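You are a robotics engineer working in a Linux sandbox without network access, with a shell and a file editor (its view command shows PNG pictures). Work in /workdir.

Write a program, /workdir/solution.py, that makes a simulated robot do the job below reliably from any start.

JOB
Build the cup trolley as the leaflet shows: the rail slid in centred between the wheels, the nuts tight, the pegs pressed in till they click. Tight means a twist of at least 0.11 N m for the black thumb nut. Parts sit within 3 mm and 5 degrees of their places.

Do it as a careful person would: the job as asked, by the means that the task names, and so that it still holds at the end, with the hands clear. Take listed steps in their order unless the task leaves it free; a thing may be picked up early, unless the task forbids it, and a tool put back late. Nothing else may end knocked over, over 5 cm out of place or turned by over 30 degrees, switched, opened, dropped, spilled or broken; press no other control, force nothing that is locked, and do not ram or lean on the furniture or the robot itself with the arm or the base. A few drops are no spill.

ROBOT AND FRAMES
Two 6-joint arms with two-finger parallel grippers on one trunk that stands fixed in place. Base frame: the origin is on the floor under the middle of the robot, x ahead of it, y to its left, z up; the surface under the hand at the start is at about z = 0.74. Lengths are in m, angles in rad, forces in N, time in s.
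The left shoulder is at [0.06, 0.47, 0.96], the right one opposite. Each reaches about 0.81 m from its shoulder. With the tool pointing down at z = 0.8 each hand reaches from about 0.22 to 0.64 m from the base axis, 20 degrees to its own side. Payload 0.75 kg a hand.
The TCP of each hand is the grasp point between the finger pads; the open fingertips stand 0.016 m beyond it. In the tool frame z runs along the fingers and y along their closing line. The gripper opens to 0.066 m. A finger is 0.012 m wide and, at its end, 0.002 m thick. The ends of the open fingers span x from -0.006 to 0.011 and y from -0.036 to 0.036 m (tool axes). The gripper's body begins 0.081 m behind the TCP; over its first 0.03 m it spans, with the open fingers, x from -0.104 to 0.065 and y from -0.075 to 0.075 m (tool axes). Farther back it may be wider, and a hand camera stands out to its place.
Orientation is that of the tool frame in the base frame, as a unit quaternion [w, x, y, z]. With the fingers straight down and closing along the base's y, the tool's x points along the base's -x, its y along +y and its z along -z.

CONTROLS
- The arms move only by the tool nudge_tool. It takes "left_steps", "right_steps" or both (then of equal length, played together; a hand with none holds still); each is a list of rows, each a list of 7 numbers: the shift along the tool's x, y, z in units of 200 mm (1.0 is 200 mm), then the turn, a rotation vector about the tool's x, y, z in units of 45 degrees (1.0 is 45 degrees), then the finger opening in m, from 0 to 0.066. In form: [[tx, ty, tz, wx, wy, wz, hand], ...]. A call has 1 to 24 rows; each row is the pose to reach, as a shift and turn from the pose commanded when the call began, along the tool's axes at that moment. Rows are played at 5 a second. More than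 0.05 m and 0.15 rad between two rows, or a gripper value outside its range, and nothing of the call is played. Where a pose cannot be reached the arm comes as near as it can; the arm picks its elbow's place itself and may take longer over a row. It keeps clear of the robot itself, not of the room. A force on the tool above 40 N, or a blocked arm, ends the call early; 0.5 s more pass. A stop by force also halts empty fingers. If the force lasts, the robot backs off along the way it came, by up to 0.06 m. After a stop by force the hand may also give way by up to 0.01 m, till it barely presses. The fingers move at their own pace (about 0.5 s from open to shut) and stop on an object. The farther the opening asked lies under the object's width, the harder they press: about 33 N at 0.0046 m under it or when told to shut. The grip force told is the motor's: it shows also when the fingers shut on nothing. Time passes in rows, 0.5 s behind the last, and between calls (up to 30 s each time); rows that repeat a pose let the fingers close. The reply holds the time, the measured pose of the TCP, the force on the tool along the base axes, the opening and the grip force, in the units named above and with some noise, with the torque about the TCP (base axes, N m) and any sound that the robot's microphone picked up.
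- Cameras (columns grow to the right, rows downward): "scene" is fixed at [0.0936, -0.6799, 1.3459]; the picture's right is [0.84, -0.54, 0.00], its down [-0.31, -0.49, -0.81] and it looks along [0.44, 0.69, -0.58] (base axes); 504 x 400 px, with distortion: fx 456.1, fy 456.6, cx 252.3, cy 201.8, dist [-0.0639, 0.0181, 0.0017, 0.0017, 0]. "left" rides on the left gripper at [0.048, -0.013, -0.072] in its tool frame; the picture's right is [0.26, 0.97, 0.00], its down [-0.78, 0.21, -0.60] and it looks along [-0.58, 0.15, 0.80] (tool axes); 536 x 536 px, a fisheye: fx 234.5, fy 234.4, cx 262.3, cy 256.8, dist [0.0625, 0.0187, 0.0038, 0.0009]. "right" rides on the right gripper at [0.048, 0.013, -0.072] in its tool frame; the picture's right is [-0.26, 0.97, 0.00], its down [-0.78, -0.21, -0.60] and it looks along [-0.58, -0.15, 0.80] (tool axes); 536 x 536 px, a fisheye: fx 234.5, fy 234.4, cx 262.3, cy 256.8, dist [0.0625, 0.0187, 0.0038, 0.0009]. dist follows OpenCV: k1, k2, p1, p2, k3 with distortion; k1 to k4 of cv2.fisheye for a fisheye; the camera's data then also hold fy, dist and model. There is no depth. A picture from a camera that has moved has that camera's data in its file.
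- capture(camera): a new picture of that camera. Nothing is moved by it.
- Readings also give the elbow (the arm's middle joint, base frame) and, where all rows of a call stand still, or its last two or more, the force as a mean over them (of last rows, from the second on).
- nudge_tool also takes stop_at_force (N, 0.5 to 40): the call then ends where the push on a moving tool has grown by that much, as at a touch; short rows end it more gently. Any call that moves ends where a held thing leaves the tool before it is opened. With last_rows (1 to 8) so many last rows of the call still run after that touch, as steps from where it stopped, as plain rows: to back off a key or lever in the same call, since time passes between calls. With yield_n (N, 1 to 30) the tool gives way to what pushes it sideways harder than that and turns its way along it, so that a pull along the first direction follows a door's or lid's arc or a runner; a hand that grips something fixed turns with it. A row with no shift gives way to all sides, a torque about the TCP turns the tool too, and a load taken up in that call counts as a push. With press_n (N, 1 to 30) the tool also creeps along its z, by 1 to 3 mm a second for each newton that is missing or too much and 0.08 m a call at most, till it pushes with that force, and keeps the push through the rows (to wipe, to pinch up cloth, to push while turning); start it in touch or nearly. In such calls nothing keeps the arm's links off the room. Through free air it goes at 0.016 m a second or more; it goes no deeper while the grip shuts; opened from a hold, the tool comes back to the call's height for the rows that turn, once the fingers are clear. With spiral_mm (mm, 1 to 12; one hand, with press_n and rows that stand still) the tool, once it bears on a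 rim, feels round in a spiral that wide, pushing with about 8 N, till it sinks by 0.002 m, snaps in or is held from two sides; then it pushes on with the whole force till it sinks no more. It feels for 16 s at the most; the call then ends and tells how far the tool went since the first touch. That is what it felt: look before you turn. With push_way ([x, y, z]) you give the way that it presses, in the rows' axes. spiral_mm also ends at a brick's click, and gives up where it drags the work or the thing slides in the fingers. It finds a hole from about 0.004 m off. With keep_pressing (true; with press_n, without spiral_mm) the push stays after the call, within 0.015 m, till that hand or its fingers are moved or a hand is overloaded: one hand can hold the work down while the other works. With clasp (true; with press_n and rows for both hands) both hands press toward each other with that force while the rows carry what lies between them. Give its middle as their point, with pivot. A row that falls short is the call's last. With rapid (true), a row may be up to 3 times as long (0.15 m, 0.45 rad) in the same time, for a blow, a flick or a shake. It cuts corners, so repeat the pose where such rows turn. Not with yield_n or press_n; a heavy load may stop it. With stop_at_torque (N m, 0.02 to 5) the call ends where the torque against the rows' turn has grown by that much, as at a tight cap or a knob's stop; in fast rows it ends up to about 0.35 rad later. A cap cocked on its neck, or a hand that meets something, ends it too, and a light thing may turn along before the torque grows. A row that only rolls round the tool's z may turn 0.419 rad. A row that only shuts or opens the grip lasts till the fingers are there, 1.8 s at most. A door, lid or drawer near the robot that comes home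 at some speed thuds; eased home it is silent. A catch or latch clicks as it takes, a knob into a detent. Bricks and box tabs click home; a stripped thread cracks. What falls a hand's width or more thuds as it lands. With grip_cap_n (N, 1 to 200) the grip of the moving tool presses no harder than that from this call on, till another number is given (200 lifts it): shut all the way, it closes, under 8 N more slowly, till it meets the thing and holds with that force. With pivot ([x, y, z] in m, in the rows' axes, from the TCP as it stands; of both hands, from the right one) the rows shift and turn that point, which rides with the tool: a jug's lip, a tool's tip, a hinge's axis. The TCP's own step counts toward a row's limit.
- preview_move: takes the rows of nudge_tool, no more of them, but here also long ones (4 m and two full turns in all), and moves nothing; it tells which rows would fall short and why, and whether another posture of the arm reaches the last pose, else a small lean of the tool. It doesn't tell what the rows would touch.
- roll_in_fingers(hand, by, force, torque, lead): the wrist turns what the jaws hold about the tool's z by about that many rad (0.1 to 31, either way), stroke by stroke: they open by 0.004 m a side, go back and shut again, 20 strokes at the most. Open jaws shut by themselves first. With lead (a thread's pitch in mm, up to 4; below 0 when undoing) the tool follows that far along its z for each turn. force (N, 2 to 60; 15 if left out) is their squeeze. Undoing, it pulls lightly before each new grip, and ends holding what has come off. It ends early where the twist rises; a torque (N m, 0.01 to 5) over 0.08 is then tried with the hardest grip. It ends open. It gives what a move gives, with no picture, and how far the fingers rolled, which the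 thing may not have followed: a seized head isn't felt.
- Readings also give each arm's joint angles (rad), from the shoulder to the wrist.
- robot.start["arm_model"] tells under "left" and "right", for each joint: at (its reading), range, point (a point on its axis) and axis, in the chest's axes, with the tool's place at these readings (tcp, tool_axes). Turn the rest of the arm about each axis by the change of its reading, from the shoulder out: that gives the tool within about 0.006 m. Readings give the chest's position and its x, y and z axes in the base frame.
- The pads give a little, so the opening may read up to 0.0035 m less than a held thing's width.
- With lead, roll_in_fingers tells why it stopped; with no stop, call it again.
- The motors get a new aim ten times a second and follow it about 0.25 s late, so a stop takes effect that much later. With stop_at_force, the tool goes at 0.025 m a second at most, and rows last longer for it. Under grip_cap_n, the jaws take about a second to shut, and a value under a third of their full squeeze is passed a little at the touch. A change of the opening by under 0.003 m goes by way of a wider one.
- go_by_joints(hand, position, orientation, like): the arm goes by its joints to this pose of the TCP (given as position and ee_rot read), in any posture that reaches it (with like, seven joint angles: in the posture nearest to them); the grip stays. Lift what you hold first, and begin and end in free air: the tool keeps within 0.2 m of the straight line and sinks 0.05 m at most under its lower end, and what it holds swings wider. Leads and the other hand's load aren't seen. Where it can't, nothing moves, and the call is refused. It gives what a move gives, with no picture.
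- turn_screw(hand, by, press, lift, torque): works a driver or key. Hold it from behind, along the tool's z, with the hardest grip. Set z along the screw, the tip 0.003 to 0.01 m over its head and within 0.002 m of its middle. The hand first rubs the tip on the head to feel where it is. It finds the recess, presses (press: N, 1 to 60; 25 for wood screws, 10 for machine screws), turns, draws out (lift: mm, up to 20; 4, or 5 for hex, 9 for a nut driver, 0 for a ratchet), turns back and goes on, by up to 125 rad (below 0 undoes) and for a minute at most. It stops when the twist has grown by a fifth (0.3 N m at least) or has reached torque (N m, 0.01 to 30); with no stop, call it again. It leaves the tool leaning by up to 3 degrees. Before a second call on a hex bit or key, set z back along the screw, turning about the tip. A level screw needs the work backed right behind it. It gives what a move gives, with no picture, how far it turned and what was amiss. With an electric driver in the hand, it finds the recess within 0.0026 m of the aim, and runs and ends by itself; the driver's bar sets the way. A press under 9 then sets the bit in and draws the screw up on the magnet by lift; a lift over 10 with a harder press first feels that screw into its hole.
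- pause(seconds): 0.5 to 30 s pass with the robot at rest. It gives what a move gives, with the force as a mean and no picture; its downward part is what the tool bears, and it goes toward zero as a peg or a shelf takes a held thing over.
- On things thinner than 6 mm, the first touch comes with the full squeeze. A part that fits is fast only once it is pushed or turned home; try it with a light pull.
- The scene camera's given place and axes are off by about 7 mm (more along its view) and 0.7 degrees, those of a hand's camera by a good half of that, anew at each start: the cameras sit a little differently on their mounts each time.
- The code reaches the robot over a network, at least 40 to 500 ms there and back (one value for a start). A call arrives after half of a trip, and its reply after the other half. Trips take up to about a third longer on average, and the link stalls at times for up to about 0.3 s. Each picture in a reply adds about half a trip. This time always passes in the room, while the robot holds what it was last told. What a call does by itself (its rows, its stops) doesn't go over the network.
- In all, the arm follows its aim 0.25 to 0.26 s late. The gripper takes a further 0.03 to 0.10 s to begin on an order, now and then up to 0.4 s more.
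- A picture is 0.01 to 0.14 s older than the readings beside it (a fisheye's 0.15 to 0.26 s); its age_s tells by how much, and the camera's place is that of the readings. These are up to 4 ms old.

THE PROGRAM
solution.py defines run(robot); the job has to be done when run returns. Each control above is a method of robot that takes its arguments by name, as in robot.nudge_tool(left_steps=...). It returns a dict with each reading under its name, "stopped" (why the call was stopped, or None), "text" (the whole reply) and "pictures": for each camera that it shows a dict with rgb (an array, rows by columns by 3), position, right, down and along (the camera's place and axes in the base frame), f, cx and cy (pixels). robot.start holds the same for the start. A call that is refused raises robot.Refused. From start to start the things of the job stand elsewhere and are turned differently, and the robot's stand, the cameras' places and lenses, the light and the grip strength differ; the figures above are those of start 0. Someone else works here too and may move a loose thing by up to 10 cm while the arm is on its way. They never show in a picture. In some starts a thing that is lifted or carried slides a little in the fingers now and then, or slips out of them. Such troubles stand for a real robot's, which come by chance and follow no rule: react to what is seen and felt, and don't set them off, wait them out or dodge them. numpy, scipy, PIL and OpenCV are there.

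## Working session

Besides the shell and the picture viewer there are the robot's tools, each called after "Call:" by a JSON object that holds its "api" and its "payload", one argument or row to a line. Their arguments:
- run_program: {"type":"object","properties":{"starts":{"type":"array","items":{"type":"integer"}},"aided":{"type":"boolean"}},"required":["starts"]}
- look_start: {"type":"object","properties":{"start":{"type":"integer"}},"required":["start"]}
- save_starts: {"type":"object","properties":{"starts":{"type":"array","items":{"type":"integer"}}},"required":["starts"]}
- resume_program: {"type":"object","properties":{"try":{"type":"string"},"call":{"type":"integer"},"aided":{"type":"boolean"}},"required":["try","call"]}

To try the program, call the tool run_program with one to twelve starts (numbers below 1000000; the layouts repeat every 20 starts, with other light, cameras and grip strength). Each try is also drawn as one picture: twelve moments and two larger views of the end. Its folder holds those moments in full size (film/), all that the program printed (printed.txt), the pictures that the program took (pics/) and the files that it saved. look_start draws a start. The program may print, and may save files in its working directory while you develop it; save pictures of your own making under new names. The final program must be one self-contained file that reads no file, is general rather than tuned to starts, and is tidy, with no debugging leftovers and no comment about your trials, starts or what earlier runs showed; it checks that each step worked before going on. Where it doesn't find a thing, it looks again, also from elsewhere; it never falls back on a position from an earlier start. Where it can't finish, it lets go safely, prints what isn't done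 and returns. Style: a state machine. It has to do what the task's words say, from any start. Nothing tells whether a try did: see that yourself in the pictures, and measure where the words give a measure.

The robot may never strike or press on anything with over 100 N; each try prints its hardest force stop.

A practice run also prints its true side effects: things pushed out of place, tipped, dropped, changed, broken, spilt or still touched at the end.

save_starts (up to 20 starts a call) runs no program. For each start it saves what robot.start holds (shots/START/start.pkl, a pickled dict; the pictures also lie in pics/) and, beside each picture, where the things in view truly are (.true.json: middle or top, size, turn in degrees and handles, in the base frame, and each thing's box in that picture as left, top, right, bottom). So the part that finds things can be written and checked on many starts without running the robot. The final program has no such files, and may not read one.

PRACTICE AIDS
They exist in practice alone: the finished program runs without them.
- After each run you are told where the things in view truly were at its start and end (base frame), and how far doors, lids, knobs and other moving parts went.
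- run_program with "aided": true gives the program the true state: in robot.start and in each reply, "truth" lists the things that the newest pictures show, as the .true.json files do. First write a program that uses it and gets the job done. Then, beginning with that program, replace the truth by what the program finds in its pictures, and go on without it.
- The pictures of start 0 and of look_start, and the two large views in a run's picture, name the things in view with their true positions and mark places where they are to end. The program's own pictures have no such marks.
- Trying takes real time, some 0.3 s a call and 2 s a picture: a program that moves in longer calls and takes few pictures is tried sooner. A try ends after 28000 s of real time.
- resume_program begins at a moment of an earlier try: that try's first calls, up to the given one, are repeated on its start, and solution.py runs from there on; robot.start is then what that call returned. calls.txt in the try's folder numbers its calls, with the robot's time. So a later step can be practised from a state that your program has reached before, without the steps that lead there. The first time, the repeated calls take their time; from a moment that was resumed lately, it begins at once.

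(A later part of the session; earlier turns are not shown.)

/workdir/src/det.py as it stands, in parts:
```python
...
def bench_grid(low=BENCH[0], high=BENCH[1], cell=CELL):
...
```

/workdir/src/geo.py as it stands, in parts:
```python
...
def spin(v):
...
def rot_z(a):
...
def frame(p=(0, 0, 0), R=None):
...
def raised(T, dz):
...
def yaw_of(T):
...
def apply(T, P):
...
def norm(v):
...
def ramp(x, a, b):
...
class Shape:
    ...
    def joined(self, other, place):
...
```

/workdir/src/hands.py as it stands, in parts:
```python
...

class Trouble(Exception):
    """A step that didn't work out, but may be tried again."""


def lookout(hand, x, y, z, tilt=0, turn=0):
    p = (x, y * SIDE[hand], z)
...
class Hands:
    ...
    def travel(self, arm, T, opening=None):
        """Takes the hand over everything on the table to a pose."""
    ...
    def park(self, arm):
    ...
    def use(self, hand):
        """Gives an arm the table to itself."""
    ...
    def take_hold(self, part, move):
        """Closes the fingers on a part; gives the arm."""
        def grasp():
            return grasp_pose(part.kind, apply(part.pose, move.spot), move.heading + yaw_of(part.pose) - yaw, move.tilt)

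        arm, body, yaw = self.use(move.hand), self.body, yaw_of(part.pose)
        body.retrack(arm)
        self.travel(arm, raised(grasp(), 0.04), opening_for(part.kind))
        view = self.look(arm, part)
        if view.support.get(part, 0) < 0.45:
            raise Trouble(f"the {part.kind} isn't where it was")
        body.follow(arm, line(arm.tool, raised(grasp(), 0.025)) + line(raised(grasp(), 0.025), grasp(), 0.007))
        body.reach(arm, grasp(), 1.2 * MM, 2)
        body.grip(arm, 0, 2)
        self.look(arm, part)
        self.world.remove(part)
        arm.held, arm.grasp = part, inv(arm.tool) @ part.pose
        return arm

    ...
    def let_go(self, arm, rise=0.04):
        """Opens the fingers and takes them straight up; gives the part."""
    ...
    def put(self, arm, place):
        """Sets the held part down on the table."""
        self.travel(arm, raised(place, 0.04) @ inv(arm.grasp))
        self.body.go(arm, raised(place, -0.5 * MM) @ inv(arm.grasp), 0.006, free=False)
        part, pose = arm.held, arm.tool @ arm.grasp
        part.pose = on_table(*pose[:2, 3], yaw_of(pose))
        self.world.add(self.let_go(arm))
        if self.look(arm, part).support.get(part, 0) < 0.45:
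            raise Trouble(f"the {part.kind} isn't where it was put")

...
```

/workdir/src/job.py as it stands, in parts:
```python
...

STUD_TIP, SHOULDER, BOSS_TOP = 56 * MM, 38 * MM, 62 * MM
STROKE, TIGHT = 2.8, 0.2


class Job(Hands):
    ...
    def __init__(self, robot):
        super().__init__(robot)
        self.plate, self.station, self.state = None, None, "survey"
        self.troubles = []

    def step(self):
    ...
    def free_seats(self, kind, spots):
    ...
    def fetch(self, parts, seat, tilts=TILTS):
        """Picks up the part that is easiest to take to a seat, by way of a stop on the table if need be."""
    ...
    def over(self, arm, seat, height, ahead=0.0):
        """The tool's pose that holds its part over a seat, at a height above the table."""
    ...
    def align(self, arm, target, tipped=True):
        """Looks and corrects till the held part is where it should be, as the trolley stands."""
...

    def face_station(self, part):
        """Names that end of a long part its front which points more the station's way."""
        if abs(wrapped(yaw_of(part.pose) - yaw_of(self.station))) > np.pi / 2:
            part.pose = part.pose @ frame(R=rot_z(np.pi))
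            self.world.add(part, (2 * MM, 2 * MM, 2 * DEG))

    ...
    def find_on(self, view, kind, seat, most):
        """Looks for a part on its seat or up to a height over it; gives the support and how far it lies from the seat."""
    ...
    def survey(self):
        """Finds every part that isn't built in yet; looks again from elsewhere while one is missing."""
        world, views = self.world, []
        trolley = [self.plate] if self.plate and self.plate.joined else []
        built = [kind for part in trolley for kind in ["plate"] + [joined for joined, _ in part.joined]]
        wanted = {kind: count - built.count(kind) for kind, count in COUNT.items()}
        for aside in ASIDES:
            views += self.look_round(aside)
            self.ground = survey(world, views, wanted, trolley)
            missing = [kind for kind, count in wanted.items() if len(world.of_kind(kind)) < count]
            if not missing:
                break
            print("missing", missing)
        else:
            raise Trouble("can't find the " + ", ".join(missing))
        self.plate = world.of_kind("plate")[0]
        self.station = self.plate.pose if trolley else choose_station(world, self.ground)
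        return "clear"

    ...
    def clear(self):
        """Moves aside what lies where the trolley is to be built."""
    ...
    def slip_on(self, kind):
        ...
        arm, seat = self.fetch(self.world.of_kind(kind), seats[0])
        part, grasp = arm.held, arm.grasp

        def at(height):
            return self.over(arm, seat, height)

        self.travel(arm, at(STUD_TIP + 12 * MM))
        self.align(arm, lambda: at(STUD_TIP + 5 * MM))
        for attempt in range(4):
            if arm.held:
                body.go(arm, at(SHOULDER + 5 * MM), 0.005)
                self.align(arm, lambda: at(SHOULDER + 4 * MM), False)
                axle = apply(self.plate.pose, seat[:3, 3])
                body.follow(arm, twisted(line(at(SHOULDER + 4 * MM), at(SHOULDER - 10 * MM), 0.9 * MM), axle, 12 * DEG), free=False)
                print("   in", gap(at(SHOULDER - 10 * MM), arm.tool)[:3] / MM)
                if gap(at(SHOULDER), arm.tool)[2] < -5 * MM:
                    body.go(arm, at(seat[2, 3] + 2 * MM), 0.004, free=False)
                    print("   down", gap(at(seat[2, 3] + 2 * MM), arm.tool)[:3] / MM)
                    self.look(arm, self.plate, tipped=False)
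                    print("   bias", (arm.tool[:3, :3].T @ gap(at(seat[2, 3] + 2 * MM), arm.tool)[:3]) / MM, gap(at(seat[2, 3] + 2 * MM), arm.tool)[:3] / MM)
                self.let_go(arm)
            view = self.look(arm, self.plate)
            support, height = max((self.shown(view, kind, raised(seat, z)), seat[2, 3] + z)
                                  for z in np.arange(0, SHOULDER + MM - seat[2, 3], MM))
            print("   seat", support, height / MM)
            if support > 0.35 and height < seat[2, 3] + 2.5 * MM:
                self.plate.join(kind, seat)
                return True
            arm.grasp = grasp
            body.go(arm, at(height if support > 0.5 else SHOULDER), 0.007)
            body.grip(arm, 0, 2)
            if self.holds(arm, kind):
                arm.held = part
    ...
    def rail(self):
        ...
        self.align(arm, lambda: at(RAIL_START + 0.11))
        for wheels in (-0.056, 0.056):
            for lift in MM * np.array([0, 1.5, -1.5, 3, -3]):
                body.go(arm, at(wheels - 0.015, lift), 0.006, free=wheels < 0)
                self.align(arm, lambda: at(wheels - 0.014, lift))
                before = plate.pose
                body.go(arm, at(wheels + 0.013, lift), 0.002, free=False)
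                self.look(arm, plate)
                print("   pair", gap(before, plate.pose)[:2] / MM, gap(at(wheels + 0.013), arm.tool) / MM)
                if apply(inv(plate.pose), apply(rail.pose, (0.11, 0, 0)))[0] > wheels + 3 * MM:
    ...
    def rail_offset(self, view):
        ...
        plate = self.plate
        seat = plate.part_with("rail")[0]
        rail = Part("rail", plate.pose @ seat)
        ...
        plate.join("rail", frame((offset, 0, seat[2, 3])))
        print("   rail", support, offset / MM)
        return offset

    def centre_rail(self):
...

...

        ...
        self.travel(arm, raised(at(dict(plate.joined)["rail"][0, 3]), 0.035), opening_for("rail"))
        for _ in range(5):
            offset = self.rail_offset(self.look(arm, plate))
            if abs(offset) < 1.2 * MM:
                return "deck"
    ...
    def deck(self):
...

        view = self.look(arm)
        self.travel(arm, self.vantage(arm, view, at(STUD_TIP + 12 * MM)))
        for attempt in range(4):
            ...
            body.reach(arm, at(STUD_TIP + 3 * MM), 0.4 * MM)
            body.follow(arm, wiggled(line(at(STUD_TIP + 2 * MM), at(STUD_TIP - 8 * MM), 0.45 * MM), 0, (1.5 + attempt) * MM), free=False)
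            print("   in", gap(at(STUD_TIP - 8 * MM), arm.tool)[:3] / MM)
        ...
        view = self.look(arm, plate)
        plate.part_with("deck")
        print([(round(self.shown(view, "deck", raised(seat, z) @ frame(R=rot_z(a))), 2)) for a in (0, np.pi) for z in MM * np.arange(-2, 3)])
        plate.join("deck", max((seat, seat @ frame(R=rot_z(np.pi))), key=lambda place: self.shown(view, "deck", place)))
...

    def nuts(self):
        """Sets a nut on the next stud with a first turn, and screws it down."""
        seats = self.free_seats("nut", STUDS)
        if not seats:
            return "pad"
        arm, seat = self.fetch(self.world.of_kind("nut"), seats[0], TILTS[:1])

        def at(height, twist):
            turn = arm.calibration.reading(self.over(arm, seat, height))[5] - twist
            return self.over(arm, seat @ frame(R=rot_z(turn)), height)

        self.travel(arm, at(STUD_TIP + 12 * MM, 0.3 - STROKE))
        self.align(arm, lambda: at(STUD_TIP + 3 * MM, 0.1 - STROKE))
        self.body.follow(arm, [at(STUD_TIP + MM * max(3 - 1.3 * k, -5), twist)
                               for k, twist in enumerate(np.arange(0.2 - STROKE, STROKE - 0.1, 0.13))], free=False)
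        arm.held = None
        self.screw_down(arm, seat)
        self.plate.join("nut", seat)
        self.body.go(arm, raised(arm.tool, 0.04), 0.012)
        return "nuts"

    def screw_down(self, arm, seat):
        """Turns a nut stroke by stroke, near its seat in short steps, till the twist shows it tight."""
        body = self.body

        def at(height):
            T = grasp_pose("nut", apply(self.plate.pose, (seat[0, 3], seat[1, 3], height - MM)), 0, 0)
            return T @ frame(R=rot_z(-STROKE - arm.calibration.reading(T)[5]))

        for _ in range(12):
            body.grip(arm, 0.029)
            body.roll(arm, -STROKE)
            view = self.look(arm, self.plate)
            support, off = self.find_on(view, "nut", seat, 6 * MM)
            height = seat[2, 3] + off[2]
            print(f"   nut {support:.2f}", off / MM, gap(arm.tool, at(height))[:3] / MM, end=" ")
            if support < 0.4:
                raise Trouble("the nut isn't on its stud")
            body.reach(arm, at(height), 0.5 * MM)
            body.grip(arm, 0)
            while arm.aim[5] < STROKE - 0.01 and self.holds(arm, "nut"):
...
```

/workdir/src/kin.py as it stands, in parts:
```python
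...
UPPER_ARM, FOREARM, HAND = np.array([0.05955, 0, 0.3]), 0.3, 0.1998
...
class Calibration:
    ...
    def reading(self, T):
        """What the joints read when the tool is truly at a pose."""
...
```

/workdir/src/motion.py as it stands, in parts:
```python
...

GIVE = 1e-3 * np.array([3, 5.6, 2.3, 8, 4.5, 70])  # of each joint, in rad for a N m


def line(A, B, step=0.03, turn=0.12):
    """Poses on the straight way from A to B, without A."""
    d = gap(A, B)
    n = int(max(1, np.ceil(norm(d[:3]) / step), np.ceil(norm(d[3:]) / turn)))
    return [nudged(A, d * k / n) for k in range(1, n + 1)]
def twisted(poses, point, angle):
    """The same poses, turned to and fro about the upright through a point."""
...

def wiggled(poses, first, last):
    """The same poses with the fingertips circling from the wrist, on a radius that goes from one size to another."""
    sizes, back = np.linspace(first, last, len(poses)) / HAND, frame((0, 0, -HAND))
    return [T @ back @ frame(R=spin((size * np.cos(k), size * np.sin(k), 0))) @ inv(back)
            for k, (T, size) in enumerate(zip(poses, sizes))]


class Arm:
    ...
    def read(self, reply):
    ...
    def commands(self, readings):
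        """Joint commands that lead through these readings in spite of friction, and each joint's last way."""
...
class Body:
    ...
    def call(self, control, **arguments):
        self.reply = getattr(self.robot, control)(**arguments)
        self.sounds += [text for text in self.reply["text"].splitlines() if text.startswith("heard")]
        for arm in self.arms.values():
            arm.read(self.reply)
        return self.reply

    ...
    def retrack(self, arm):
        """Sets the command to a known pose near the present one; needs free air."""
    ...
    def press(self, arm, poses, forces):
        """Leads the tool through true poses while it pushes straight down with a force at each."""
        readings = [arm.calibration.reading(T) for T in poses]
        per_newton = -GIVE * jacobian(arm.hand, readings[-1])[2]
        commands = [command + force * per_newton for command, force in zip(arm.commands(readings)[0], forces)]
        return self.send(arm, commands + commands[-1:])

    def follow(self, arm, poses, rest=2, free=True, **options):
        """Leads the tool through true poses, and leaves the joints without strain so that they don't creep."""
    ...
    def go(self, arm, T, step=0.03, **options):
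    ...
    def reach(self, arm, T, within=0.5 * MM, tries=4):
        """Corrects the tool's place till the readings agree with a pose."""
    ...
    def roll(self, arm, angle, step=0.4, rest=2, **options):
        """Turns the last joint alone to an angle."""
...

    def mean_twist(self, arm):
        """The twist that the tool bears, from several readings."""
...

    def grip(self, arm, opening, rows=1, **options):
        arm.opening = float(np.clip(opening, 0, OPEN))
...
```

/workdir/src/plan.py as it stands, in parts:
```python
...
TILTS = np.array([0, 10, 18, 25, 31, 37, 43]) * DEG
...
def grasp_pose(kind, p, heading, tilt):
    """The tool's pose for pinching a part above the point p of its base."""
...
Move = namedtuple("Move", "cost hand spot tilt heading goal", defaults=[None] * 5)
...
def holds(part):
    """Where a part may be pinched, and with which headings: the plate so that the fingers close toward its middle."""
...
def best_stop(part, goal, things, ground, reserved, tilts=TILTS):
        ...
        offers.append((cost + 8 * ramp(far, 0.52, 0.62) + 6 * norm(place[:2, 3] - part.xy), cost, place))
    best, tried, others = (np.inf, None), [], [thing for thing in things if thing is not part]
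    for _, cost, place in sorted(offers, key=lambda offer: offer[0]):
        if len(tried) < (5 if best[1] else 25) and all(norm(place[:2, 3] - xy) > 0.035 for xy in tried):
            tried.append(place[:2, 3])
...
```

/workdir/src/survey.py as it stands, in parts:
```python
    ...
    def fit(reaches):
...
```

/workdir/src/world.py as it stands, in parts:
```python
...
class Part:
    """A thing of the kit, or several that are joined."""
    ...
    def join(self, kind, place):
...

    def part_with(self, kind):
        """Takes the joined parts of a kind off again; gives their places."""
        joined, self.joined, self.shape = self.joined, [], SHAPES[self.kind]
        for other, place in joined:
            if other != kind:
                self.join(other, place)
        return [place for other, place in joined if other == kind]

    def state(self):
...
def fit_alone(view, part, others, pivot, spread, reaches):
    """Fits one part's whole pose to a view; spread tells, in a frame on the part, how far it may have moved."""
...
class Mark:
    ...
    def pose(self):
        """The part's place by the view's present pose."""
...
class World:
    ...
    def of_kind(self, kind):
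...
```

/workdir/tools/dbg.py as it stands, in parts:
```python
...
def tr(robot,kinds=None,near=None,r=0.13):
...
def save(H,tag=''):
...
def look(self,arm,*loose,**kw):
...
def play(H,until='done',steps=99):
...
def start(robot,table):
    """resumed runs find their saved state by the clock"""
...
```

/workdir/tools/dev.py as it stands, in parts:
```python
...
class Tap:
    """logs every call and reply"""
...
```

```bash
cd /workdir; cat src/det.py tools/dbg.py tools/dev.py tools/du.py tools/mont.py tools/comp.py tools/lay.py
```

```text
from cam import *


# ---------------------------------------------------------------- finding parts by colour

BENCH = np.array([(0.16, -0.60), (0.80, 0.52)])
CELL = 2 * MM
LOOKS = {  # outline in mm, height of its widest face in mm, turns to try
    "nut": ((19.5, 19.5), 13, 0), "spacer": ((17, 17), 9, 0), "wheel": ((36, 36), 9, 0), "pad": ((56, 56), 16, 0),
    "deck": ((150, 102), 9, 24), "plate": ((150, 84), 9, 24), "rail": ((220, 20), 16, 48), "holder": ((100, 38), 13, 24)}


def bench_grid(low=BENCH[0], high=BENCH[1], cell=CELL):
    return np.dstack(np.meshgrid(*[np.arange(a, b, cell) for a, b in zip(low, high)], indexing="ij"))


def at_height(xy, z):
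    return np.concatenate([xy, np.full(xy.shape[:-1] + (1,), TABLE + z)], -1)


def colours(view, tint=None):
    """Per pixel: lightness, warmth and yellowness, each measured from the bare table's; and the table's own."""
    L = np.log(cv2.GaussianBlur(view.rgb, (0, 0), 0.7) + 12)
    F = np.dstack([L[..., 1], L[..., 0] - L[..., 2], L[..., 1] - (L[..., 0] + L[..., 2]) / 2])
    px = view.pixels(at_height(bench_grid((0.28, -0.36), (0.62, 0.34), 8 * MM), 0))
    table = view.sample(F, px[view.shows(px)])
    base = np.median(table, 0) if tint is None else tint
    for _ in range(3):
        like = np.all(np.abs(table - base) < (0.8, 0.06, 0.025), 1)
        base = np.median(table[like], 0) if like.sum() > 20 else base
    small, clear = F[2::4, 2::4], view.clear[2::4, 2::4] > 0
    bare = (clear & np.all(np.abs(small - base) < (0.45, 0.05, 0.02), -1)).astype(np.float32)
    local = (cv2.GaussianBlur(small * bare[..., None], (0, 0), 9) + 0.01 * base) / (
        cv2.GaussianBlur(bare, (0, 0), 9)[..., None] + 0.01)
    return F - cv2.resize(local.astype(np.float32), F.shape[1::-1]), base


def classes(colour):
    """How much colours look like each of the materials on the table."""
    light, warm, yellow = np.moveaxis(colour, -1, 0)
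    return dict(
        table=ramp(np.abs(warm + 0.005), 0.085, 0.045) * ramp(light, -1.2, -0.8),
        tape=ramp(yellow, 0.04, 0.1),
        grey=ramp(warm, -0.04, -0.09) * ramp(warm, -0.55, -0.4),
        dark=ramp(light, -0.22, -0.48) * ramp(warm, -0.02, -0.08) * ramp(warm, -0.55, -0.4),
        dim=ramp(light, 0.1, -0.3),
        light=ramp(light, -0.15, 0.1),
        blue=ramp(warm, -0.3, -0.5),
        wood=ramp(warm, 0.1, 0.25) * ramp(yellow, 0.12, 0.07) * ramp(yellow, -0.1, -0.04),
        yellow=ramp(warm, 0.2, 0.35) * ramp(yellow, 0.06, 0.12))


def band(size, yaw, inner, outer, cell):
    """A kernel over what lies between two margins round an outline (mm)."""
    step = cell / MM
    n = int(((max(size) if yaw is None else np.hypot(*size)) / 2 + outer) / step) + 1
    g = np.dstack(np.meshgrid(*[np.arange(-n, n + 1) * step] * 2, indexing="ij"))
    d = norm(g) - size[0] / 2 if yaw is None else np.max(np.abs(g @ rot_z(yaw)[:2, :2]) - np.array(size) / 2, -1)
    k = ramp(d, inner - step / 2, inner + step / 2) * ramp(d, outer + step / 2, outer - step / 2)
    return (k / k.sum()).astype(np.float32)


class Plan:
    """A view's colours laid out as maps of level planes over the table."""

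    def __init__(self, view, low=BENCH[0], high=BENCH[1]):
        self.view, self.xy, self.levels = view, bench_grid(low, high), {}

    def level(self, mm):
        if mm not in self.levels:
            view = self.view
            C = apply(inv(view.pose), at_height(self.xy, mm * MM)).astype(np.float32)
            px = view.lens(C)
            sharp = np.sum(C * C, -1) < 0.8 * (view.pose[2, 3] - TABLE)
            self.levels[mm] = dict(classes(view.sample(view.colours, px)), seen=1.0 * (view.shows(px) & sharp))
        return self.levels[mm]

    def tests(self, kind):
        """What a kind of part shows within and round its outline: (map, inner margin, outer margin)."""
        low, top = self.level(0), self.level(LOOKS[kind][1])
        bare = np.max([np.maximum(m["table"], m["tape"]) for m in (low, top)], 0)
        if kind == "nut":
            return [(top["dark"], -6, -2), (bare, 2.5, 7)]
        if kind == "spacer":
            return [(top["grey"] * (1 - 0.8 * top["dark"]), -3, -1), (bare, 3, 7)]
        if kind == "wheel":
            return [(top["grey"], -12, -4), (top["light"], -6, -2), (bare, 3, 7)]
        if kind == "pad":
            return [(top["wood"], -99, -2), (1 - top["wood"] * low["wood"], 2, 8), (bare, 3, 8)]
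        if kind == "deck":
            return [(top["blue"], -99, -2), (top["blue"], -10, -2), (1 - top["blue"] * low["blue"], 2, 8)]
        if kind == "plate":
            body = np.maximum(top["grey"] * (0.6 + 0.4 * top["dim"]), top["dark"])
            return [(body, -99, -2), (body, -8, -2), (bare, 3, 9)]
        if kind == "rail":
            return [(top["grey"] * (1 - 0.6 * top["dark"]), -99, -2), (bare, 2, 9)]
        return [(np.maximum(top["wood"], 0.9 * top["yellow"]), -99, -2), (bare, 3, 9)]

    def find(self, kind, least):
        """Places where a kind of part shows, as (score, pose), the best first."""
        size, height, turns = LOOKS[kind]
        skip = 2 if turns else 1

        def thinned(image):
            return cv2.blur(image.astype(np.float32), (2 * skip - 1,) * 2)[::skip, ::skip]

        seen = self.level(height)["seen"]
        tests = [(thinned(values * seen), inner, outer) for values, inner, outer in self.tests(kind)]
        seen, xy = thinned(seen), self.xy[::skip, ::skip]
        yaws = np.arange(turns) * np.pi / turns if turns else [None]
        scores = np.ones((len(yaws),) + seen.shape, np.float32)
        for score, yaw in zip(scores, yaws):
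            for values, inner, outer in tests:
                k = band(size, yaw, inner, outer, CELL * skip)
                mean, part = (cv2.filter2D(m, -1, k, borderType=cv2.BORDER_CONSTANT) for m in (values, seen))
                score *= mean / np.maximum(part, 0.7)
                if score.max() < 0.8 * least:
                    break
        score, found = scores.max(0), []
        while score.max() > least and len(found) < 12:
            at = np.unravel_index(score.argmax(), score.shape)
            away = norm(xy - xy[at])
            w = np.maximum(score - 0.85 * score[at], 0) * (away < 6 * MM * skip)
            x, y = np.tensordot(w, xy, 2) / w.sum()
            found.append((float(score[at]), on_table(x, y, yaws[scores[:, at[0], at[1]].argmax()] or 0.0)))
            score[away < 0.9 * max(size) * MM] = 0
        return found
import sys; sys.path.insert(0,'/workdir/tools')
from dev import *
from du import crop, grid, NAME
from job import *
import copy
np.set_printoptions(linewidth=200,suppress=True,precision=1)
def overlay(H,view,name,extra=(),c=(262,215),half=150,sc=3):
    held=[a.held for a in H.arms.values() if a.held and a.hand==view.hand]
    O=H.world.outlines(view,held); pts=[np.vstack([o.project()[0] for o in O]) if O else [],np.vstack([Outline(view,p).project()[0] for p in held+list(extra)]) if held or extra else []]
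    cv2.imwrite(f'o_{name}.png',crop(view,c,half,sc,pts,gamma=0.75))
def tr(robot,kinds=None,near=None,r=0.13):
    out=[]
    for t in robot.truth or []:
        k=NAME.get(t['name'],t['name'])
        if (kinds is None or k in kinds) and (near is None or norm(np.array(t['centre'][:2])-near[:2])<r): out.append(f"{k}{np.round((np.array(t['centre'])-[0,0,TABLE])*1e3).astype(int).tolist()}y{t['yaw']:.0f}t{t['tilt']}".replace(' ',''))
    return ' '.join(out)
def save(H,tag=''):
    r=H.body.robot; H.body.robot=None; rep=H.body.reply; H.body.reply=None
    pickle.dump(H,open(f'state{r.n+r.base}.pkl','wb')); H.body.robot=r; H.body.reply=rep; print('==',r.n+r.base,tag,'t',round(r.last['clock']))
def load(robot,run,n):
    H=pickle.load(open(f'/workdir/runs/{run}/state{n}.pkl','rb')); H.body.robot=robot
    if robot: robot.base=n
    H.troubles=getattr(H,'troubles',[]); H.body.sounds=[]
    for p in H.world.parts+[a.held for a in H.arms.values() if a.held]:
        J=getattr(p,'joined',[]); p.joined=[]; p.shape=SHAPES[p.kind]
        for j in J: p.join(*j)
    return H
_look=Hands.look
def look(self,arm,*loose,**kw):
    r=self.body.robot; g0=arm.grasp; p0=[p.pose for p in loose]; snap=self.body.snap; got=[]
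    self.body.snap=lambda a:(got.append(snap(a)),got[-1])[1]
    try: v=_look(self,arm,*loose,**kw)
    finally:
        del self.body.snap; v=got[-1]; n=r.n+r.base
        with open('looks.pkl','ab') as f: pickle.dump(dict(n=r.n,hand=v.hand,tool=v.tool,mount=arm.calibration.mount,opening=v.opening,parts=[(p.kind,p.pose,list(p.joined)) for p in self.world.parts],held=(arm.held.kind,arm.held.pose) if arm.held else None),f)
        sup=getattr(v,'support',{}); s=f' L{n} {arm.hand[0]}'
        for p,q in zip(loose,p0): d=gap(q,p.pose); s+=f' {p.kind} {sup.get(p,0):.2f} {np.r_[d[:2]/MM,d[5]/DEG]}'
        if arm.held: d=gap(g0,arm.grasp); s+=f' held {getattr(v,"held",0):.2f} {np.r_[d[:3]/MM,d[3:]/DEG]} w{arm.width*1e3:.1f}'
        print(s+(' T '+tr(r,['rail','deck','plate']) if arm.held and arm.held.kind in ('rail','deck') else '')); overlay(self,v,f'{n}')
    return v
Hands.look=look
_th=Hands.take_hold
def take_hold(self,part,move):
    print(f' take {part.kind} {part.xy*1e3} {move.hand} cost {move.cost:.1f} tilt {move.tilt/DEG:.0f} head {(move.heading-bearing(move.hand,part.xy))/DEG:.0f}'); return _th(self,part,move)
Hands.take_hold=take_hold
def play(H,until='done',steps=99):
    r=H.body.robot
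    for _ in range(steps):
        if H.state==until: break
        H.step(); save(H,H.state)
        if H.plate and r.truth: print('  T',tr(r,None,H.plate.xy,0.075))

RES={}
def start(robot,table):
    """resumed runs find their saved state by the clock"""
    t=robot.start['clock']
    if t<1: return Job(robot)
    best=None
    for run,n in table:
        for l in open(f'/workdir/runs/{run}/calls.txt'):
            if l.split()[0]==str(n) and (best is None or abs(float(l.split()[1])-t)<best[0]): best=(abs(float(l.split()[1])-t),run,n)
    print('resume',best); return load(robot,*best[1:])
import sys; sys.path.insert(0,'/workdir/src')
import pickle, numpy as np, time, os, traceback
class Tap:
    """logs every call and reply"""
    def __init__(s,robot):
        s._r=robot; s.base=0; s.start=robot.start; s.Refused=robot.Refused; s.n=0; s.f=open('calls.pkl','wb'); s.truth={}
        pickle.dump(('start',{},dict(robot.start)),s.f); s.see(robot.start); s.last=robot.start
    def see(s,r):
        if r.get('truth'): s.truth=r['truth']
    def __getattr__(s,name):
        if name.startswith('_'): raise AttributeError(name)
        def call(**kw):
            s.n+=1
            try: r=getattr(s._r,name)(**kw)
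            except s.Refused as e:
                print('REFUSED',name,e); pickle.dump((name,kw,str(e)),s.f); raise
            pickle.dump((name,kw,dict(r)),s.f); s.f.flush(); s.see(r)
            if 'clock' in r: s.last=r
            if r.get('stopped'): print('STOPPED',s.n,r['stopped'])
            return r
        return call
def calls(run):
    out=[]
    with open(f'/workdir/runs/{run}/calls.pkl','rb') as f:
        while True:
            try: out.append(pickle.load(f))
            except EOFError: return out
class Replay:
    """plays a log back to the program, whatever it asks"""
    class Refused(Exception): pass
    class End(BaseException): pass
    def __init__(s,run,n=0): s.log=calls(run); s.start=s.last=s.log[0][2]; s.n=n; s.truth=s.start.get('truth')
    def __getattr__(s,name):
        if name.startswith('_'): raise AttributeError(name)
        def call(**kw):
            s.n+=1
            if s.n>=len(s.log) or s.log[s.n][0]!=name: raise s.End(f'call {s.n} {name}')
            r=s.log[s.n][2]
            if isinstance(r,str): raise s.Refused(r)
            if 'clock' in r: s.last=r
            if r.get('truth'): s.truth=r['truth']
            return r
        return call
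import sys; sys.path.insert(0,'/workdir/src')
import pickle, numpy as np, cv2, time, glob
np.set_printoptions(linewidth=200,suppress=True,precision=2)
NAME={'black axle plate':'plate','blue trolley deck':'deck','white rail wheel':'wheel','aluminium spacer':'spacer','black thumb nut':'nut','cork cup pad':'pad','slotted aluminium rail':'rail','yellow cup peg':'peg'}
def caps(run):
    return [e for e in pickle.load(open(f'/workdir/runs/{run}/log.pkl','rb')) if e['kind']=='cap']
def crop(v,c,half,sc,pts=(),gain=1.0,gamma=1.0):
    M=np.array([[sc,0,-(c[0]-half)*sc],[0,sc,-(c[1]-half)*sc]],float)
    im=cv2.warpAffine(v.rgb[...,::-1].copy(),M,(int(2*half*sc),)*2,flags=cv2.INTER_CUBIC)
    im=(np.clip(im*gain/255,0,1)**gamma*255).astype(np.uint8).copy()
    cols=[(0,0,255),(0,255,0),(255,0,255),(255,255,0)]
    for k,P in enumerate(pts):
        for p in np.reshape(P,(-1,2)):
            q=M@[p[0],p[1],1]
            if abs(q).max()<5000: cv2.circle(im,(int(round(q[0]*8)),int(round(q[1]*8))),8 if sc>2.5 else 4,cols[k%4],-1,cv2.LINE_AA,3)
    return im
def grid(ims,cols,out):
    H=max(i.shape[0] for i in ims);W=max(i.shape[1] for i in ims); rows=(len(ims)+cols-1)//cols
    M=np.zeros((rows*H,cols*W,3),np.uint8)
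    for k,i in enumerate(ims): M[k//cols*H:k//cols*H+i.shape[0],k%cols*W:k%cols*W+i.shape[1]]=i
    cv2.imwrite(out,M)
def alltruth(s):
    import json
    T={}
    for c in ['scene','left','right']:
        for t in json.load(open(f'/workdir/shots/{s%20}/pics/000_{c}.true.json'))['things']:
            if t['name'] in NAME: T[(t['name'],tuple(t['centre']))]=t
    return list(T.values())
import sys,cv2,numpy as np,os
# usage: mont.py out cols scale [rot] files...
out=sys.argv[1]; cols=int(sys.argv[2]); sc=float(sys.argv[3]); fs=sys.argv[4:]
rot=False; crop=None
while fs and (fs[0]=='rot' or fs[0].startswith('crop=')):
    if fs[0]=='rot': rot=True
    else: crop=[int(v) for v in fs[0][5:].split(',')]
    fs=fs[1:]
ims=[]
for f in fs:
    im=cv2.imread(f)
    if crop: im=im[crop[1]:crop[3],crop[0]:crop[2]]
    if rot: im=cv2.rotate(im,cv2.ROTATE_180)
    im=cv2.resize(im,None,fx=sc,fy=sc,interpolation=cv2.INTER_CUBIC if sc>=1 else cv2.INTER_AREA)
    cv2.putText(im,os.path.basename(f)[:-4],(4,16),0,0.5,(0,255,255),1)
    ims.append(im)
H=max(i.shape[0] for i in ims);W=max(i.shape[1] for i in ims)
rows=(len(ims)+cols-1)//cols
M=np.zeros((rows*H,cols*W,3),np.uint8)
for k,i in enumerate(ims): M[k//cols*H:k//cols*H+i.shape[0],k%cols*W:k%cols*W+i.shape[1]]=i
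cv2.imwrite(out,M)
import sys; sys.path.insert(0,'/workdir/tools')
from dbg import *
np.set_printoptions(precision=2)
def series(run):
    aim={}; out=[]
    if run[:3] in('019','020','021','022'): aim={h:forward(h,a.aim) for h,a in load(None,'018_start9',101).arms.items()}
    for n,(name,kw,r) in enumerate(calls(run)):
        if isinstance(r,str): continue
        if name=='go_by_joints':
            w,x,y,z=kw['orientation']; aim[kw['hand']]=frame(kw['position'],Rotation.from_quat([x,y,z,w]).as_matrix())
        if name in('roll_in_fingers',): aim.pop(kw['hand'],None)
        if name=='nudge_tool':
            for h in SIDE:
                if h+'_steps' in kw and h in aim:
                    if r['stopped']: aim.pop(h); continue
                    row=np.array(kw[h+'_steps'][-1]); aim[h]=aim[h]@frame(row[:3]*0.2,spin(row[3:6]*45*DEG))
                    w,x,y,z=r[h+'_ee_rot']; q=inverse(h,frame(r[h+'_position'],Rotation.from_quat([x,y,z,w]).as_matrix()))
                    tau=jacobian(h,q).T@np.r_[r[h+'_wrist_force'],r[h+'_moment']]
                    out.append(dict(n=n,h=h,q=q,e=wrapped(q-inverse(h,aim[h])),tau=tau,F=np.array(r[h+'_wrist_force'])))
    return out
if __name__=='__main__':
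    S=[s for r in sys.argv[1:] for s in series(r)]
    E=np.array([s['e'] for s in S])*1e3; T=np.array([s['tau'] for s in S]); Q=np.array([s['q'] for s in S])
    for j in range(6):
        A=np.c_[T[:,j],np.ones(len(S)),np.sin(Q[:,1]+0.2),np.sin(Q[:,1]+Q[:,2])]; c=np.linalg.lstsq(A,E[:,j],rcond=None)[0]
        inv_=np.linalg.lstsq(np.c_[E[:,j],A[:,1:]],T[:,j],rcond=None)[0]
        print(j,c,'resid',np.std(E[:,j]-A@c),'inverse slope',1/inv_[0],'sd tau',T[:,j].std(),'sd e',E[:,j].std())
    for s in S:
        if abs(s['F'][2])>7: print(s['n'],s['e']*1e3,s['tau'],s['F'])
import sys; sys.path.insert(0,'/workdir/tools')
from du import *
R={}
for s in range(20):
    T=alltruth(s); d={}
    for t in T: d.setdefault(NAME[t['name']],[]).append(t); R.setdefault(NAME[t['name']],[]).append(t)
    f=lambda k:' '.join('%d,%d'%(t['centre'][0]*1e3,t['centre'][1]*1e3)+(' y%d'%t['yaw'] if k in('plate','deck','rail') else '') for t in d.get(k,[])[:3])
    print(s,'|'.join(k[:2]+' '+f(k) for k in ('plate','deck','rail','pad','peg')))
for k,T in R.items():
    c=np.array([t['centre'] for t in T]); dl=np.hypot(c[:,0]-.06,c[:,1]-.47); dr=np.hypot(c[:,0]-.06,c[:,1]+.47)
    print(k,len(T),c.min(0),c.max(0),'L',np.percentile(dl,[50,90,100]),'R',np.percentile(dr,[50,90,100]),'best',np.minimum(dl,dr).max().round(3),T[0].get('size'))
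```

```bash
cd /workdir; cp -r src src_ctx4; python - <<'EOF'
import re
p='src/motion.py'; s=open(p).read()
s=s.replace('''GIVE = 1e-3 * np.array([3, 5.6, 2.3, 8, 4.5, 70])  # of each joint, in rad for a N m

''','''GIVE = 1e-3 * np.array([3, 5.6, 2.3, 8, 4.5, 70])  # of each joint, in rad for a N m


class Trouble(Exception):
    """A step that didn't work out, but may be tried again."""

''')
s=s.replace('''        self.reply = getattr(self.robot, control)(**arguments)
''','''        try:
            self.reply = getattr(self.robot, control)(**arguments)
        except self.robot.Refused as refusal:
            raise Trouble(f"a move was refused ({refusal})")
''')
a=s.index('    def mean_twist'); b=s.index('    def grip(')
s=s[:a]+s[b:]
s=s.replace('''def wiggled(poses, first, last):
    """The same poses with the fingertips circling from the wrist, on a radius that goes from one size to another."""
    sizes, back = np.linspace(first, last, len(poses)) / HAND, frame((0, 0, -HAND))
    return [T @ back @ frame(R=spin((size * np.cos(k), size * np.sin(k), 0))) @ inv(back)
            for k, (T, size) in enumerate(zip(poses, sizes))]
''','''def wiggled(T, radius):
    """Poses that lead the fingertips, from the wrist, round a widening spiral about a pose and back to it."""
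    sizes, back = np.r_[np.linspace(0.25, 1, 13), np.ones(6), 0.6, 0.3, 0] * radius / HAND, frame((0, 0, -HAND))
    return [T @ back @ frame(R=spin((size * np.cos(k), size * np.sin(k), 0))) @ inv(back) for k, size in enumerate(sizes)]
''')
s=s.replace('''        commands = [command + force * per_newton for command, force in zip(arm.commands(readings)[0], forces)]
''','''        commands = list(arm.commands(readings)[0] + np.outer(forces, per_newton))
''').replace('pushes straight down with a force at each."""','pushes straight down with a force, or one for each."""')
open(p,'w').write(s)

p='src/hands.py'; s=open(p).read()
s=s.replace('''class Trouble(Exception):
    """A step that didn't work out, but may be tried again."""


''','')
s=s.replace('''        arm, body, yaw = self.use(move.hand), self.body, yaw_of(part.pose)
''','''        if move.hand is None:
            raise Trouble(f"no way to move the {part.kind}")
        arm, body, yaw = self.use(move.hand), self.body, yaw_of(part.pose)
''')
open(p,'w').write(s)
p='src/plan.py'; s=open(p).read()
s=s.replace("best, tried, others = (np.inf, None), [],","best, tried, others = (np.inf, Move(np.inf)), [],").replace("(5 if best[1] else 25)","(5 if best[1].hand else 25)")
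open(p,'w').write(s)

p='src/job.py'; s=open(p).read()
s=s.replace('''STUD_TIP, SHOULDER, BOSS_TOP = 56 * MM, 38 * MM, 62 * MM
STROKE, TIGHT = 2.8, 0.2
''','''STUD_TIP, SHOULDER, DECK_TOP, BOSS_TOP, PIN_TOUCH = MM * np.array([56, 38, 50, 62, 42])
PITCH, STROKE, TIGHT = 1 * MM, 2.8, 0.11
''')
s=s.replace('''        self.troubles = []
''','''        self.troubles, self.loose_nut = [], None
''')
s=s.replace('''    def face_station(self, part):''','''    def work_in(self, arm, at, rim, radius, swing=0.0, depth=2.5 * MM):
        """Lowers the held part past a rim; while it bears on that, moves it about under a light push. Tells if it sank."""
        def sunk():
            print(f"   sunk {-gap(at(rim), arm.tool)[2] / MM:.1f}", gap(at(rim), arm.tool)[:2] / MM)  # dev
            return gap(at(rim), arm.tool)[2] < -depth

        way = line(arm.tool, at(rim - 2 * MM), 0.8 * MM)
        self.body.press(arm, way + way[-1:] * 3, [0] * len(way) + [0.7, 1.4, 2])
        for size in (1, 2):
            if sunk():
                return True
            middle = (at(rim) @ arm.grasp)[:3, 3]
            self.body.press(arm, twisted(wiggled(at(rim - MM), size * radius), middle, size * swing), 3.2)
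        return sunk()

    def face_station(self, part):''')
a=s.index('                axle = apply(self.plate.pose, seat[:3, 3])'); b=s.index('                self.let_go(arm)\n            view = self.look(arm, self.plate)\n            support, height')
s=s[:a]+'''                if self.work_in(arm, at, SHOULDER, 1.1 * MM, 6 * DEG):
                    body.go(arm, at(seat[2, 3] + 2 * MM), 0.004, free=False)
                    print("   down", gap(at(seat[2, 3] + 2 * MM), arm.tool)[:3] / MM)  # dev
                elif attempt < 2:
                    continue
'''+s[b:]
s=s.replace('''            print("   seat", support, height / MM)''','''            print(f"   seat {support:.2f} {height / MM:.0f}")  # dev''')
s=s.replace('''        for attempt in range(4):
            if arm.held:
                body.go(arm, at(SHOULDER + 5 * MM), 0.005)''','''        for attempt in range(6):
            if arm.held:
                body.go(arm, at(SHOULDER + 5 * MM), 0.005)''')
s=s.replace('''gap(at(wheels + 0.013), arm.tool) / MM)''','''gap(at(wheels + 0.013), arm.tool) / MM)  # dev''')
s=s.replace('''        print("   rail", support, offset / MM)''','''        print(f"   rail {support:.2f} {offset / MM:.1f}")  # dev''')
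s=s.replace('''            print("missing", missing)''','''            print("missing", missing)  # dev''')
a=s.index('            body.follow(arm, wiggled(line(at(STUD_TIP + 2 * MM)'); b=s.index('            self.look(arm)\n            if arm.held.pose[2, 3]')
s=s[:a]+'''            if self.work_in(arm, at, STUD_TIP, 1.5 * MM, 1 * DEG):
                body.go(arm, at(SHOULDER), 0.002, free=False)
                print("   down", gap(at(SHOULDER), arm.tool)[:3] / MM)  # dev
'''+s[b:]
s=s.replace('''        for attempt in range(4):
            self.look(arm, plate)
            body.go(arm, at(STUD_TIP + 8 * MM), 0.012)''','''        for _ in range(5):
            self.look(arm, plate)
            body.go(arm, at(STUD_TIP + 8 * MM), 0.012)''')
s=s.replace('''for z in MM * np.arange(-2, 3)])''','''for z in MM * np.arange(-2, 3)])  # dev''')
a=s.index('    def nuts(self):')
s=s[:a]+'''    def nuts(self):
        """Sets a nut on the next stud and gives it a first turn."""
        if self.loose_nut:
            return "tighten"
        seats = self.free_seats("nut", STUDS)
        if not seats:
            return "pad"
        arm, seat = self.fetch(self.world.of_kind("nut"), seats[0], TILTS[:1])

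        def at(height, twist):
            turn = arm.calibration.reading(self.over(arm, seat, height))[5] - twist
            return self.over(arm, seat @ frame(R=rot_z(turn)), height)

        self.travel(arm, at(STUD_TIP + 12 * MM, 0.3 - STROKE))
        self.align(arm, lambda: at(STUD_TIP + 3 * MM, 0.1 - STROKE))
        twists = np.arange(0.2 - STROKE, STROKE - 0.1, 0.13)
        depths = 1.3 * np.arange(len(twists)) - 3
        self.body.press(arm, [at(STUD_TIP - MM * min(depth, 2), twist) for depth, twist in zip(depths, twists)],
                        2.2 * ramp(depths, 2, 5))
        arm.held, self.loose_nut = None, (arm, seat)
        self.plate.join("nut", raised(seat, 5 * MM))
        return "tighten"

    def tighten(self):
        """Screws the loose nut down stroke by stroke, near its seat in short steps, till it resists three fresh grips."""
        body, plate, (arm, seat), firm = self.body, self.plate, self.loose_nut, 0

        def at(height):
            T = grasp_pose("nut", apply(plate.pose, (seat[0, 3], seat[1, 3], height - MM)), 0, 0)
            return T @ frame(R=rot_z(-STROKE - arm.calibration.reading(T)[5]))

        if norm(gap(arm.tool, at(STUD_TIP))[:3]) > 0.015:
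            body.retrack(self.use(arm.hand))
            self.travel(arm, at(STUD_TIP + 0.02), 0.029)
        for _ in range(20):
            body.grip(arm, 0.029)
            if firm == 3:
                body.go(arm, raised(arm.tool, 0.04), 0.012)
                self.loose_nut = None
                return "nuts"
            body.roll(arm, -STROKE)
            view = self.look(arm, plate)
            plate.take_off("nut")
            support, off = self.find_on(view, "nut", seat, 6 * MM)
            print(f"   nut {support:.2f}", off / MM, gap(arm.tool, at(seat[2, 3] + off[2]))[:3] / MM, end=" ")  # dev
            if support < 0.4:
                self.loose_nut = None
                raise Trouble("the nut isn't on its stud")
            plate.join("nut", raised(seat, off[2] * (not firm)))
            body.reach(arm, at(seat[2, 3] + off[2]), 0.5 * MM)
            body.grip(arm, 0)
            if self.holds(arm, "nut"):
                firm += self.turn_nut(arm, 0 if firm else 2 * np.pi * (off[2] - 1.1 * MM) / PITCH) and off[2] < 1.6 * MM
            print()  # dev
        raise Trouble("the nut doesn't get tight")

    def turn_nut(self, arm, free):
        """One stroke, fast as far as the nut surely runs free; tells whether it ended at a twist that is tight."""
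        if free > 0.5:
            self.body.roll(arm, min(STROKE, arm.aim[5] + free), rest=0)
            print(f"[{free:.1f}] {arm.twist:.2f}", end=" ")  # dev
        while arm.aim[5] < STROKE - 0.01 and self.holds(arm, "nut"):
            self.body.roll(arm, min(STROKE, arm.aim[5] + 0.35), rest=0)
            print(f"{arm.twist:.2f}", end=" ")  # dev
            if arm.twist > TIGHT + 0.01:
                return True
        return False

    def pad(self):
        """Sets the cork pad over the deck's boss."""
        if not self.free_seats("pad", [np.zeros(3)]):
            return "pegs"
        body, plate = self.body, self.plate
        arm, seat = self.fetch(self.world.of_kind("pad"), frame(SEAT["pad"] * MM * UP))

        def at(height):
            return self.over(arm, seat, height)

        self.travel(arm, at(BOSS_TOP + 15 * MM))
        for _ in range(4):
            self.align(arm, lambda: at(BOSS_TOP + 5 * MM))
            if self.work_in(arm, at, BOSS_TOP, 1.5 * MM):
                body.go(arm, at(DECK_TOP - 2 * MM), 0.002, free=False)
                print("   down", gap(at(DECK_TOP), arm.tool)[:3] / MM)  # dev
                if gap(at(DECK_TOP), arm.tool)[2] < 2.5 * MM:
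                    break
            body.go(arm, at(BOSS_TOP + 6 * MM), 0.004)
        else:
            raise Trouble("the pad doesn't go over the boss")
        self.let_go(arm)
        support, off = self.find_on(self.look(arm, plate), "pad", seat, 12 * MM)
        print(f"   pad {support:.2f}", off / MM)  # dev
        if support < 0.4:
            raise Trouble("the pad isn't on the deck")
        plate.join("pad", seat)
        return "pegs"

    def pegs(self):
        """Stands a peg in the next hole and presses it, ever harder, till it clicks."""
        body, plate = self.body, self.plate
        seats = self.free_seats("peg", PEG_HOLES @ dict(plate.joined)["deck"][:3, :3].T)
        if not seats:
            return "inspect"
        arm, seat = self.fetch(self.world.of_kind("peg"), seats[0])

        def at(height):
            return self.over(arm, seat, height)

        self.travel(arm, at(PIN_TOUCH + 18 * MM))
        for _ in range(5):
            self.align(arm, lambda: at(PIN_TOUCH + 4 * MM))
            self.align(arm, lambda: at(PIN_TOUCH + 3 * MM))
            body.sounds.clear()
            if self.work_in(arm, at, PIN_TOUCH, 0.9 * MM, depth=1.6 * MM) or True:  # dev
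                for force in (5, 7, 9, 11, 13, 16):
                    if not body.sounds:
                        body.press(arm, [at(PIN_TOUCH - 4.5 * MM)] * 2, [force - 1, force])
                        print("   press", force, gap(at(0), arm.tool)[:3] / MM, body.sounds)  # dev
            if body.sounds:
                break
            body.go(arm, at(PIN_TOUCH + 5 * MM), 0.004)
        else:
            raise Trouble("the peg doesn't click in")
        body.go(arm, at(seat[2, 3]), free=False)
        self.look(arm, plate)  # dev
        self.let_go(arm)
        view = self.look(arm, plate)
        print("   lean", self.lean_of([view], seat))  # dev
        plate.join("peg", seat)
        return "pegs"

    def lean_of(self, views, seat):
        """How a peg on its seat leans, as a turn about the mouth of its hole, and how well the views bear that out."""
        mouth = self.plate.pose @ frame((seat[0, 3], seat[1, 3], DECK_TOP))
        peg, fits = Part("peg", mouth), []
        for view in views:
            for lean in bench_grid((-9, -9), (10, 10), 4.5).reshape(-1, 2) * DEG:
                peg.pose = mouth @ frame(R=spin(np.r_[lean, 0])) @ frame((0, 0, seat[2, 3] - DECK_TOP))
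                support = fit_alone(view, peg, self.world.parts, peg.pose @ frame((0, 0, DECK_TOP - seat[2, 3])),
                                    (0.3 * MM, 0.3 * MM, 0.7 * MM, 5 * DEG, 5 * DEG, 1e-4), (5, 3, 2))
                fits.append((round(support, 2), np.cross(UP, peg.pose[:3, 2])[:2] / DEG, gap(self.plate.pose @ seat, peg.pose)[:3] / MM))
        return max(fits, key=lambda fit: fit[0])

    def inspect(self):
        for arm in self.arms.values():
            self.park(arm)
        return "done"
'''
open(p,'w').write(s)

p='src/world.py'; s=open(p).read()
s=s.replace('''    def part_with(self, kind):
        """Takes the joined parts of a kind off again; gives their places."""
        joined, self.joined, self.shape = self.joined, [], SHAPES[self.kind]
        for other, place in joined:
            if other != kind:
                self.join(other, place)
        return [place for other, place in joined if other == kind]
''','''    def take_off(self, kind):
        """Takes the last joined part of a kind off again; gives its place."""
        joined, self.joined, self.shape = self.joined, [], SHAPES[self.kind]
        last = joined.pop(max(k for k, (other, _) in enumerate(joined) if other == kind))
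        for other in joined:
            self.join(*other)
        return last[1]
''')
open(p,'w').write(s)
p='src/job.py'; s=open(p).read()
s=s.replace('plate.part_with("rail")[0]','plate.take_off("rail")').replace('plate.part_with("deck")','plate.take_off("deck")')
s=s.replace('''            if self.work_in(arm, at, PIN_TOUCH, 0.9 * MM, depth=1.6 * MM) or True:  # dev
''','''            if self.work_in(arm, at, PIN_TOUCH, 0.9 * MM, depth=1.6 * MM) or True:
''')
open(p,'w').write(s)

p='tools/dbg.py'; s=open(p).read()
s=s.replace("""    for _ in range(steps):
        if H.state==until: break
        H.step(); save(H,H.state)
        if H.plate and r.truth: print('  T',tr(r,None,H.plate.xy,0.075))
""","""    out=sys.stdout; sys.stdout=open('log.txt','w',buffering=1); t0=time.process_time(); w0=time.time()
    try:
        for _ in range(steps):
            if H.state==until or len(H.troubles)>limit: break
            H.step(); save(H,H.state)
            if H.plate and r.truth: print('  T',tr(r,None,H.plate.xy,0.075))
    except Exception: traceback.print_exc(file=sys.stdout); print(traceback.format_exc()[-300:],file=out)
    sys.stdout=out; print(H.state,H.troubles,'cpu',round(time.process_time()-t0),'wall',round(time.time()-w0))
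""").replace("def play(H,until='done',steps=99):","def play(H,until='done',steps=99,limit=4):")
s=s.replace("H.troubles=getattr(H,'troubles',[]);","H.troubles=[]; H.loose_nut=getattr(H,'loose_nut',None);")
open(p,'w').write(s)
EOF
cat > solution.py <<'EOF'
import sys; sys.path.insert(0,'/workdir/tools')
from dbg import *
def run(robot):
    robot=Tap(robot); H=start(robot,[]); play(H,'done',90)
EOF
python -c "
import sys; sys.path.insert(0,'/workdir/tools')
from dbg import *
print(np.outer(3.2,[1,2]).shape, len(wiggled(frame(),1e-3)))"; grep -n "part_with\|wiggled" src/*.py
```

```text
(1, 2) 22
src/job.py:77:            self.body.press(arm, twisted(wiggled(at(rim - MM), size * radius), middle, size * swing), 3.2)
src/motion.py:26:def wiggled(T, radius):
```

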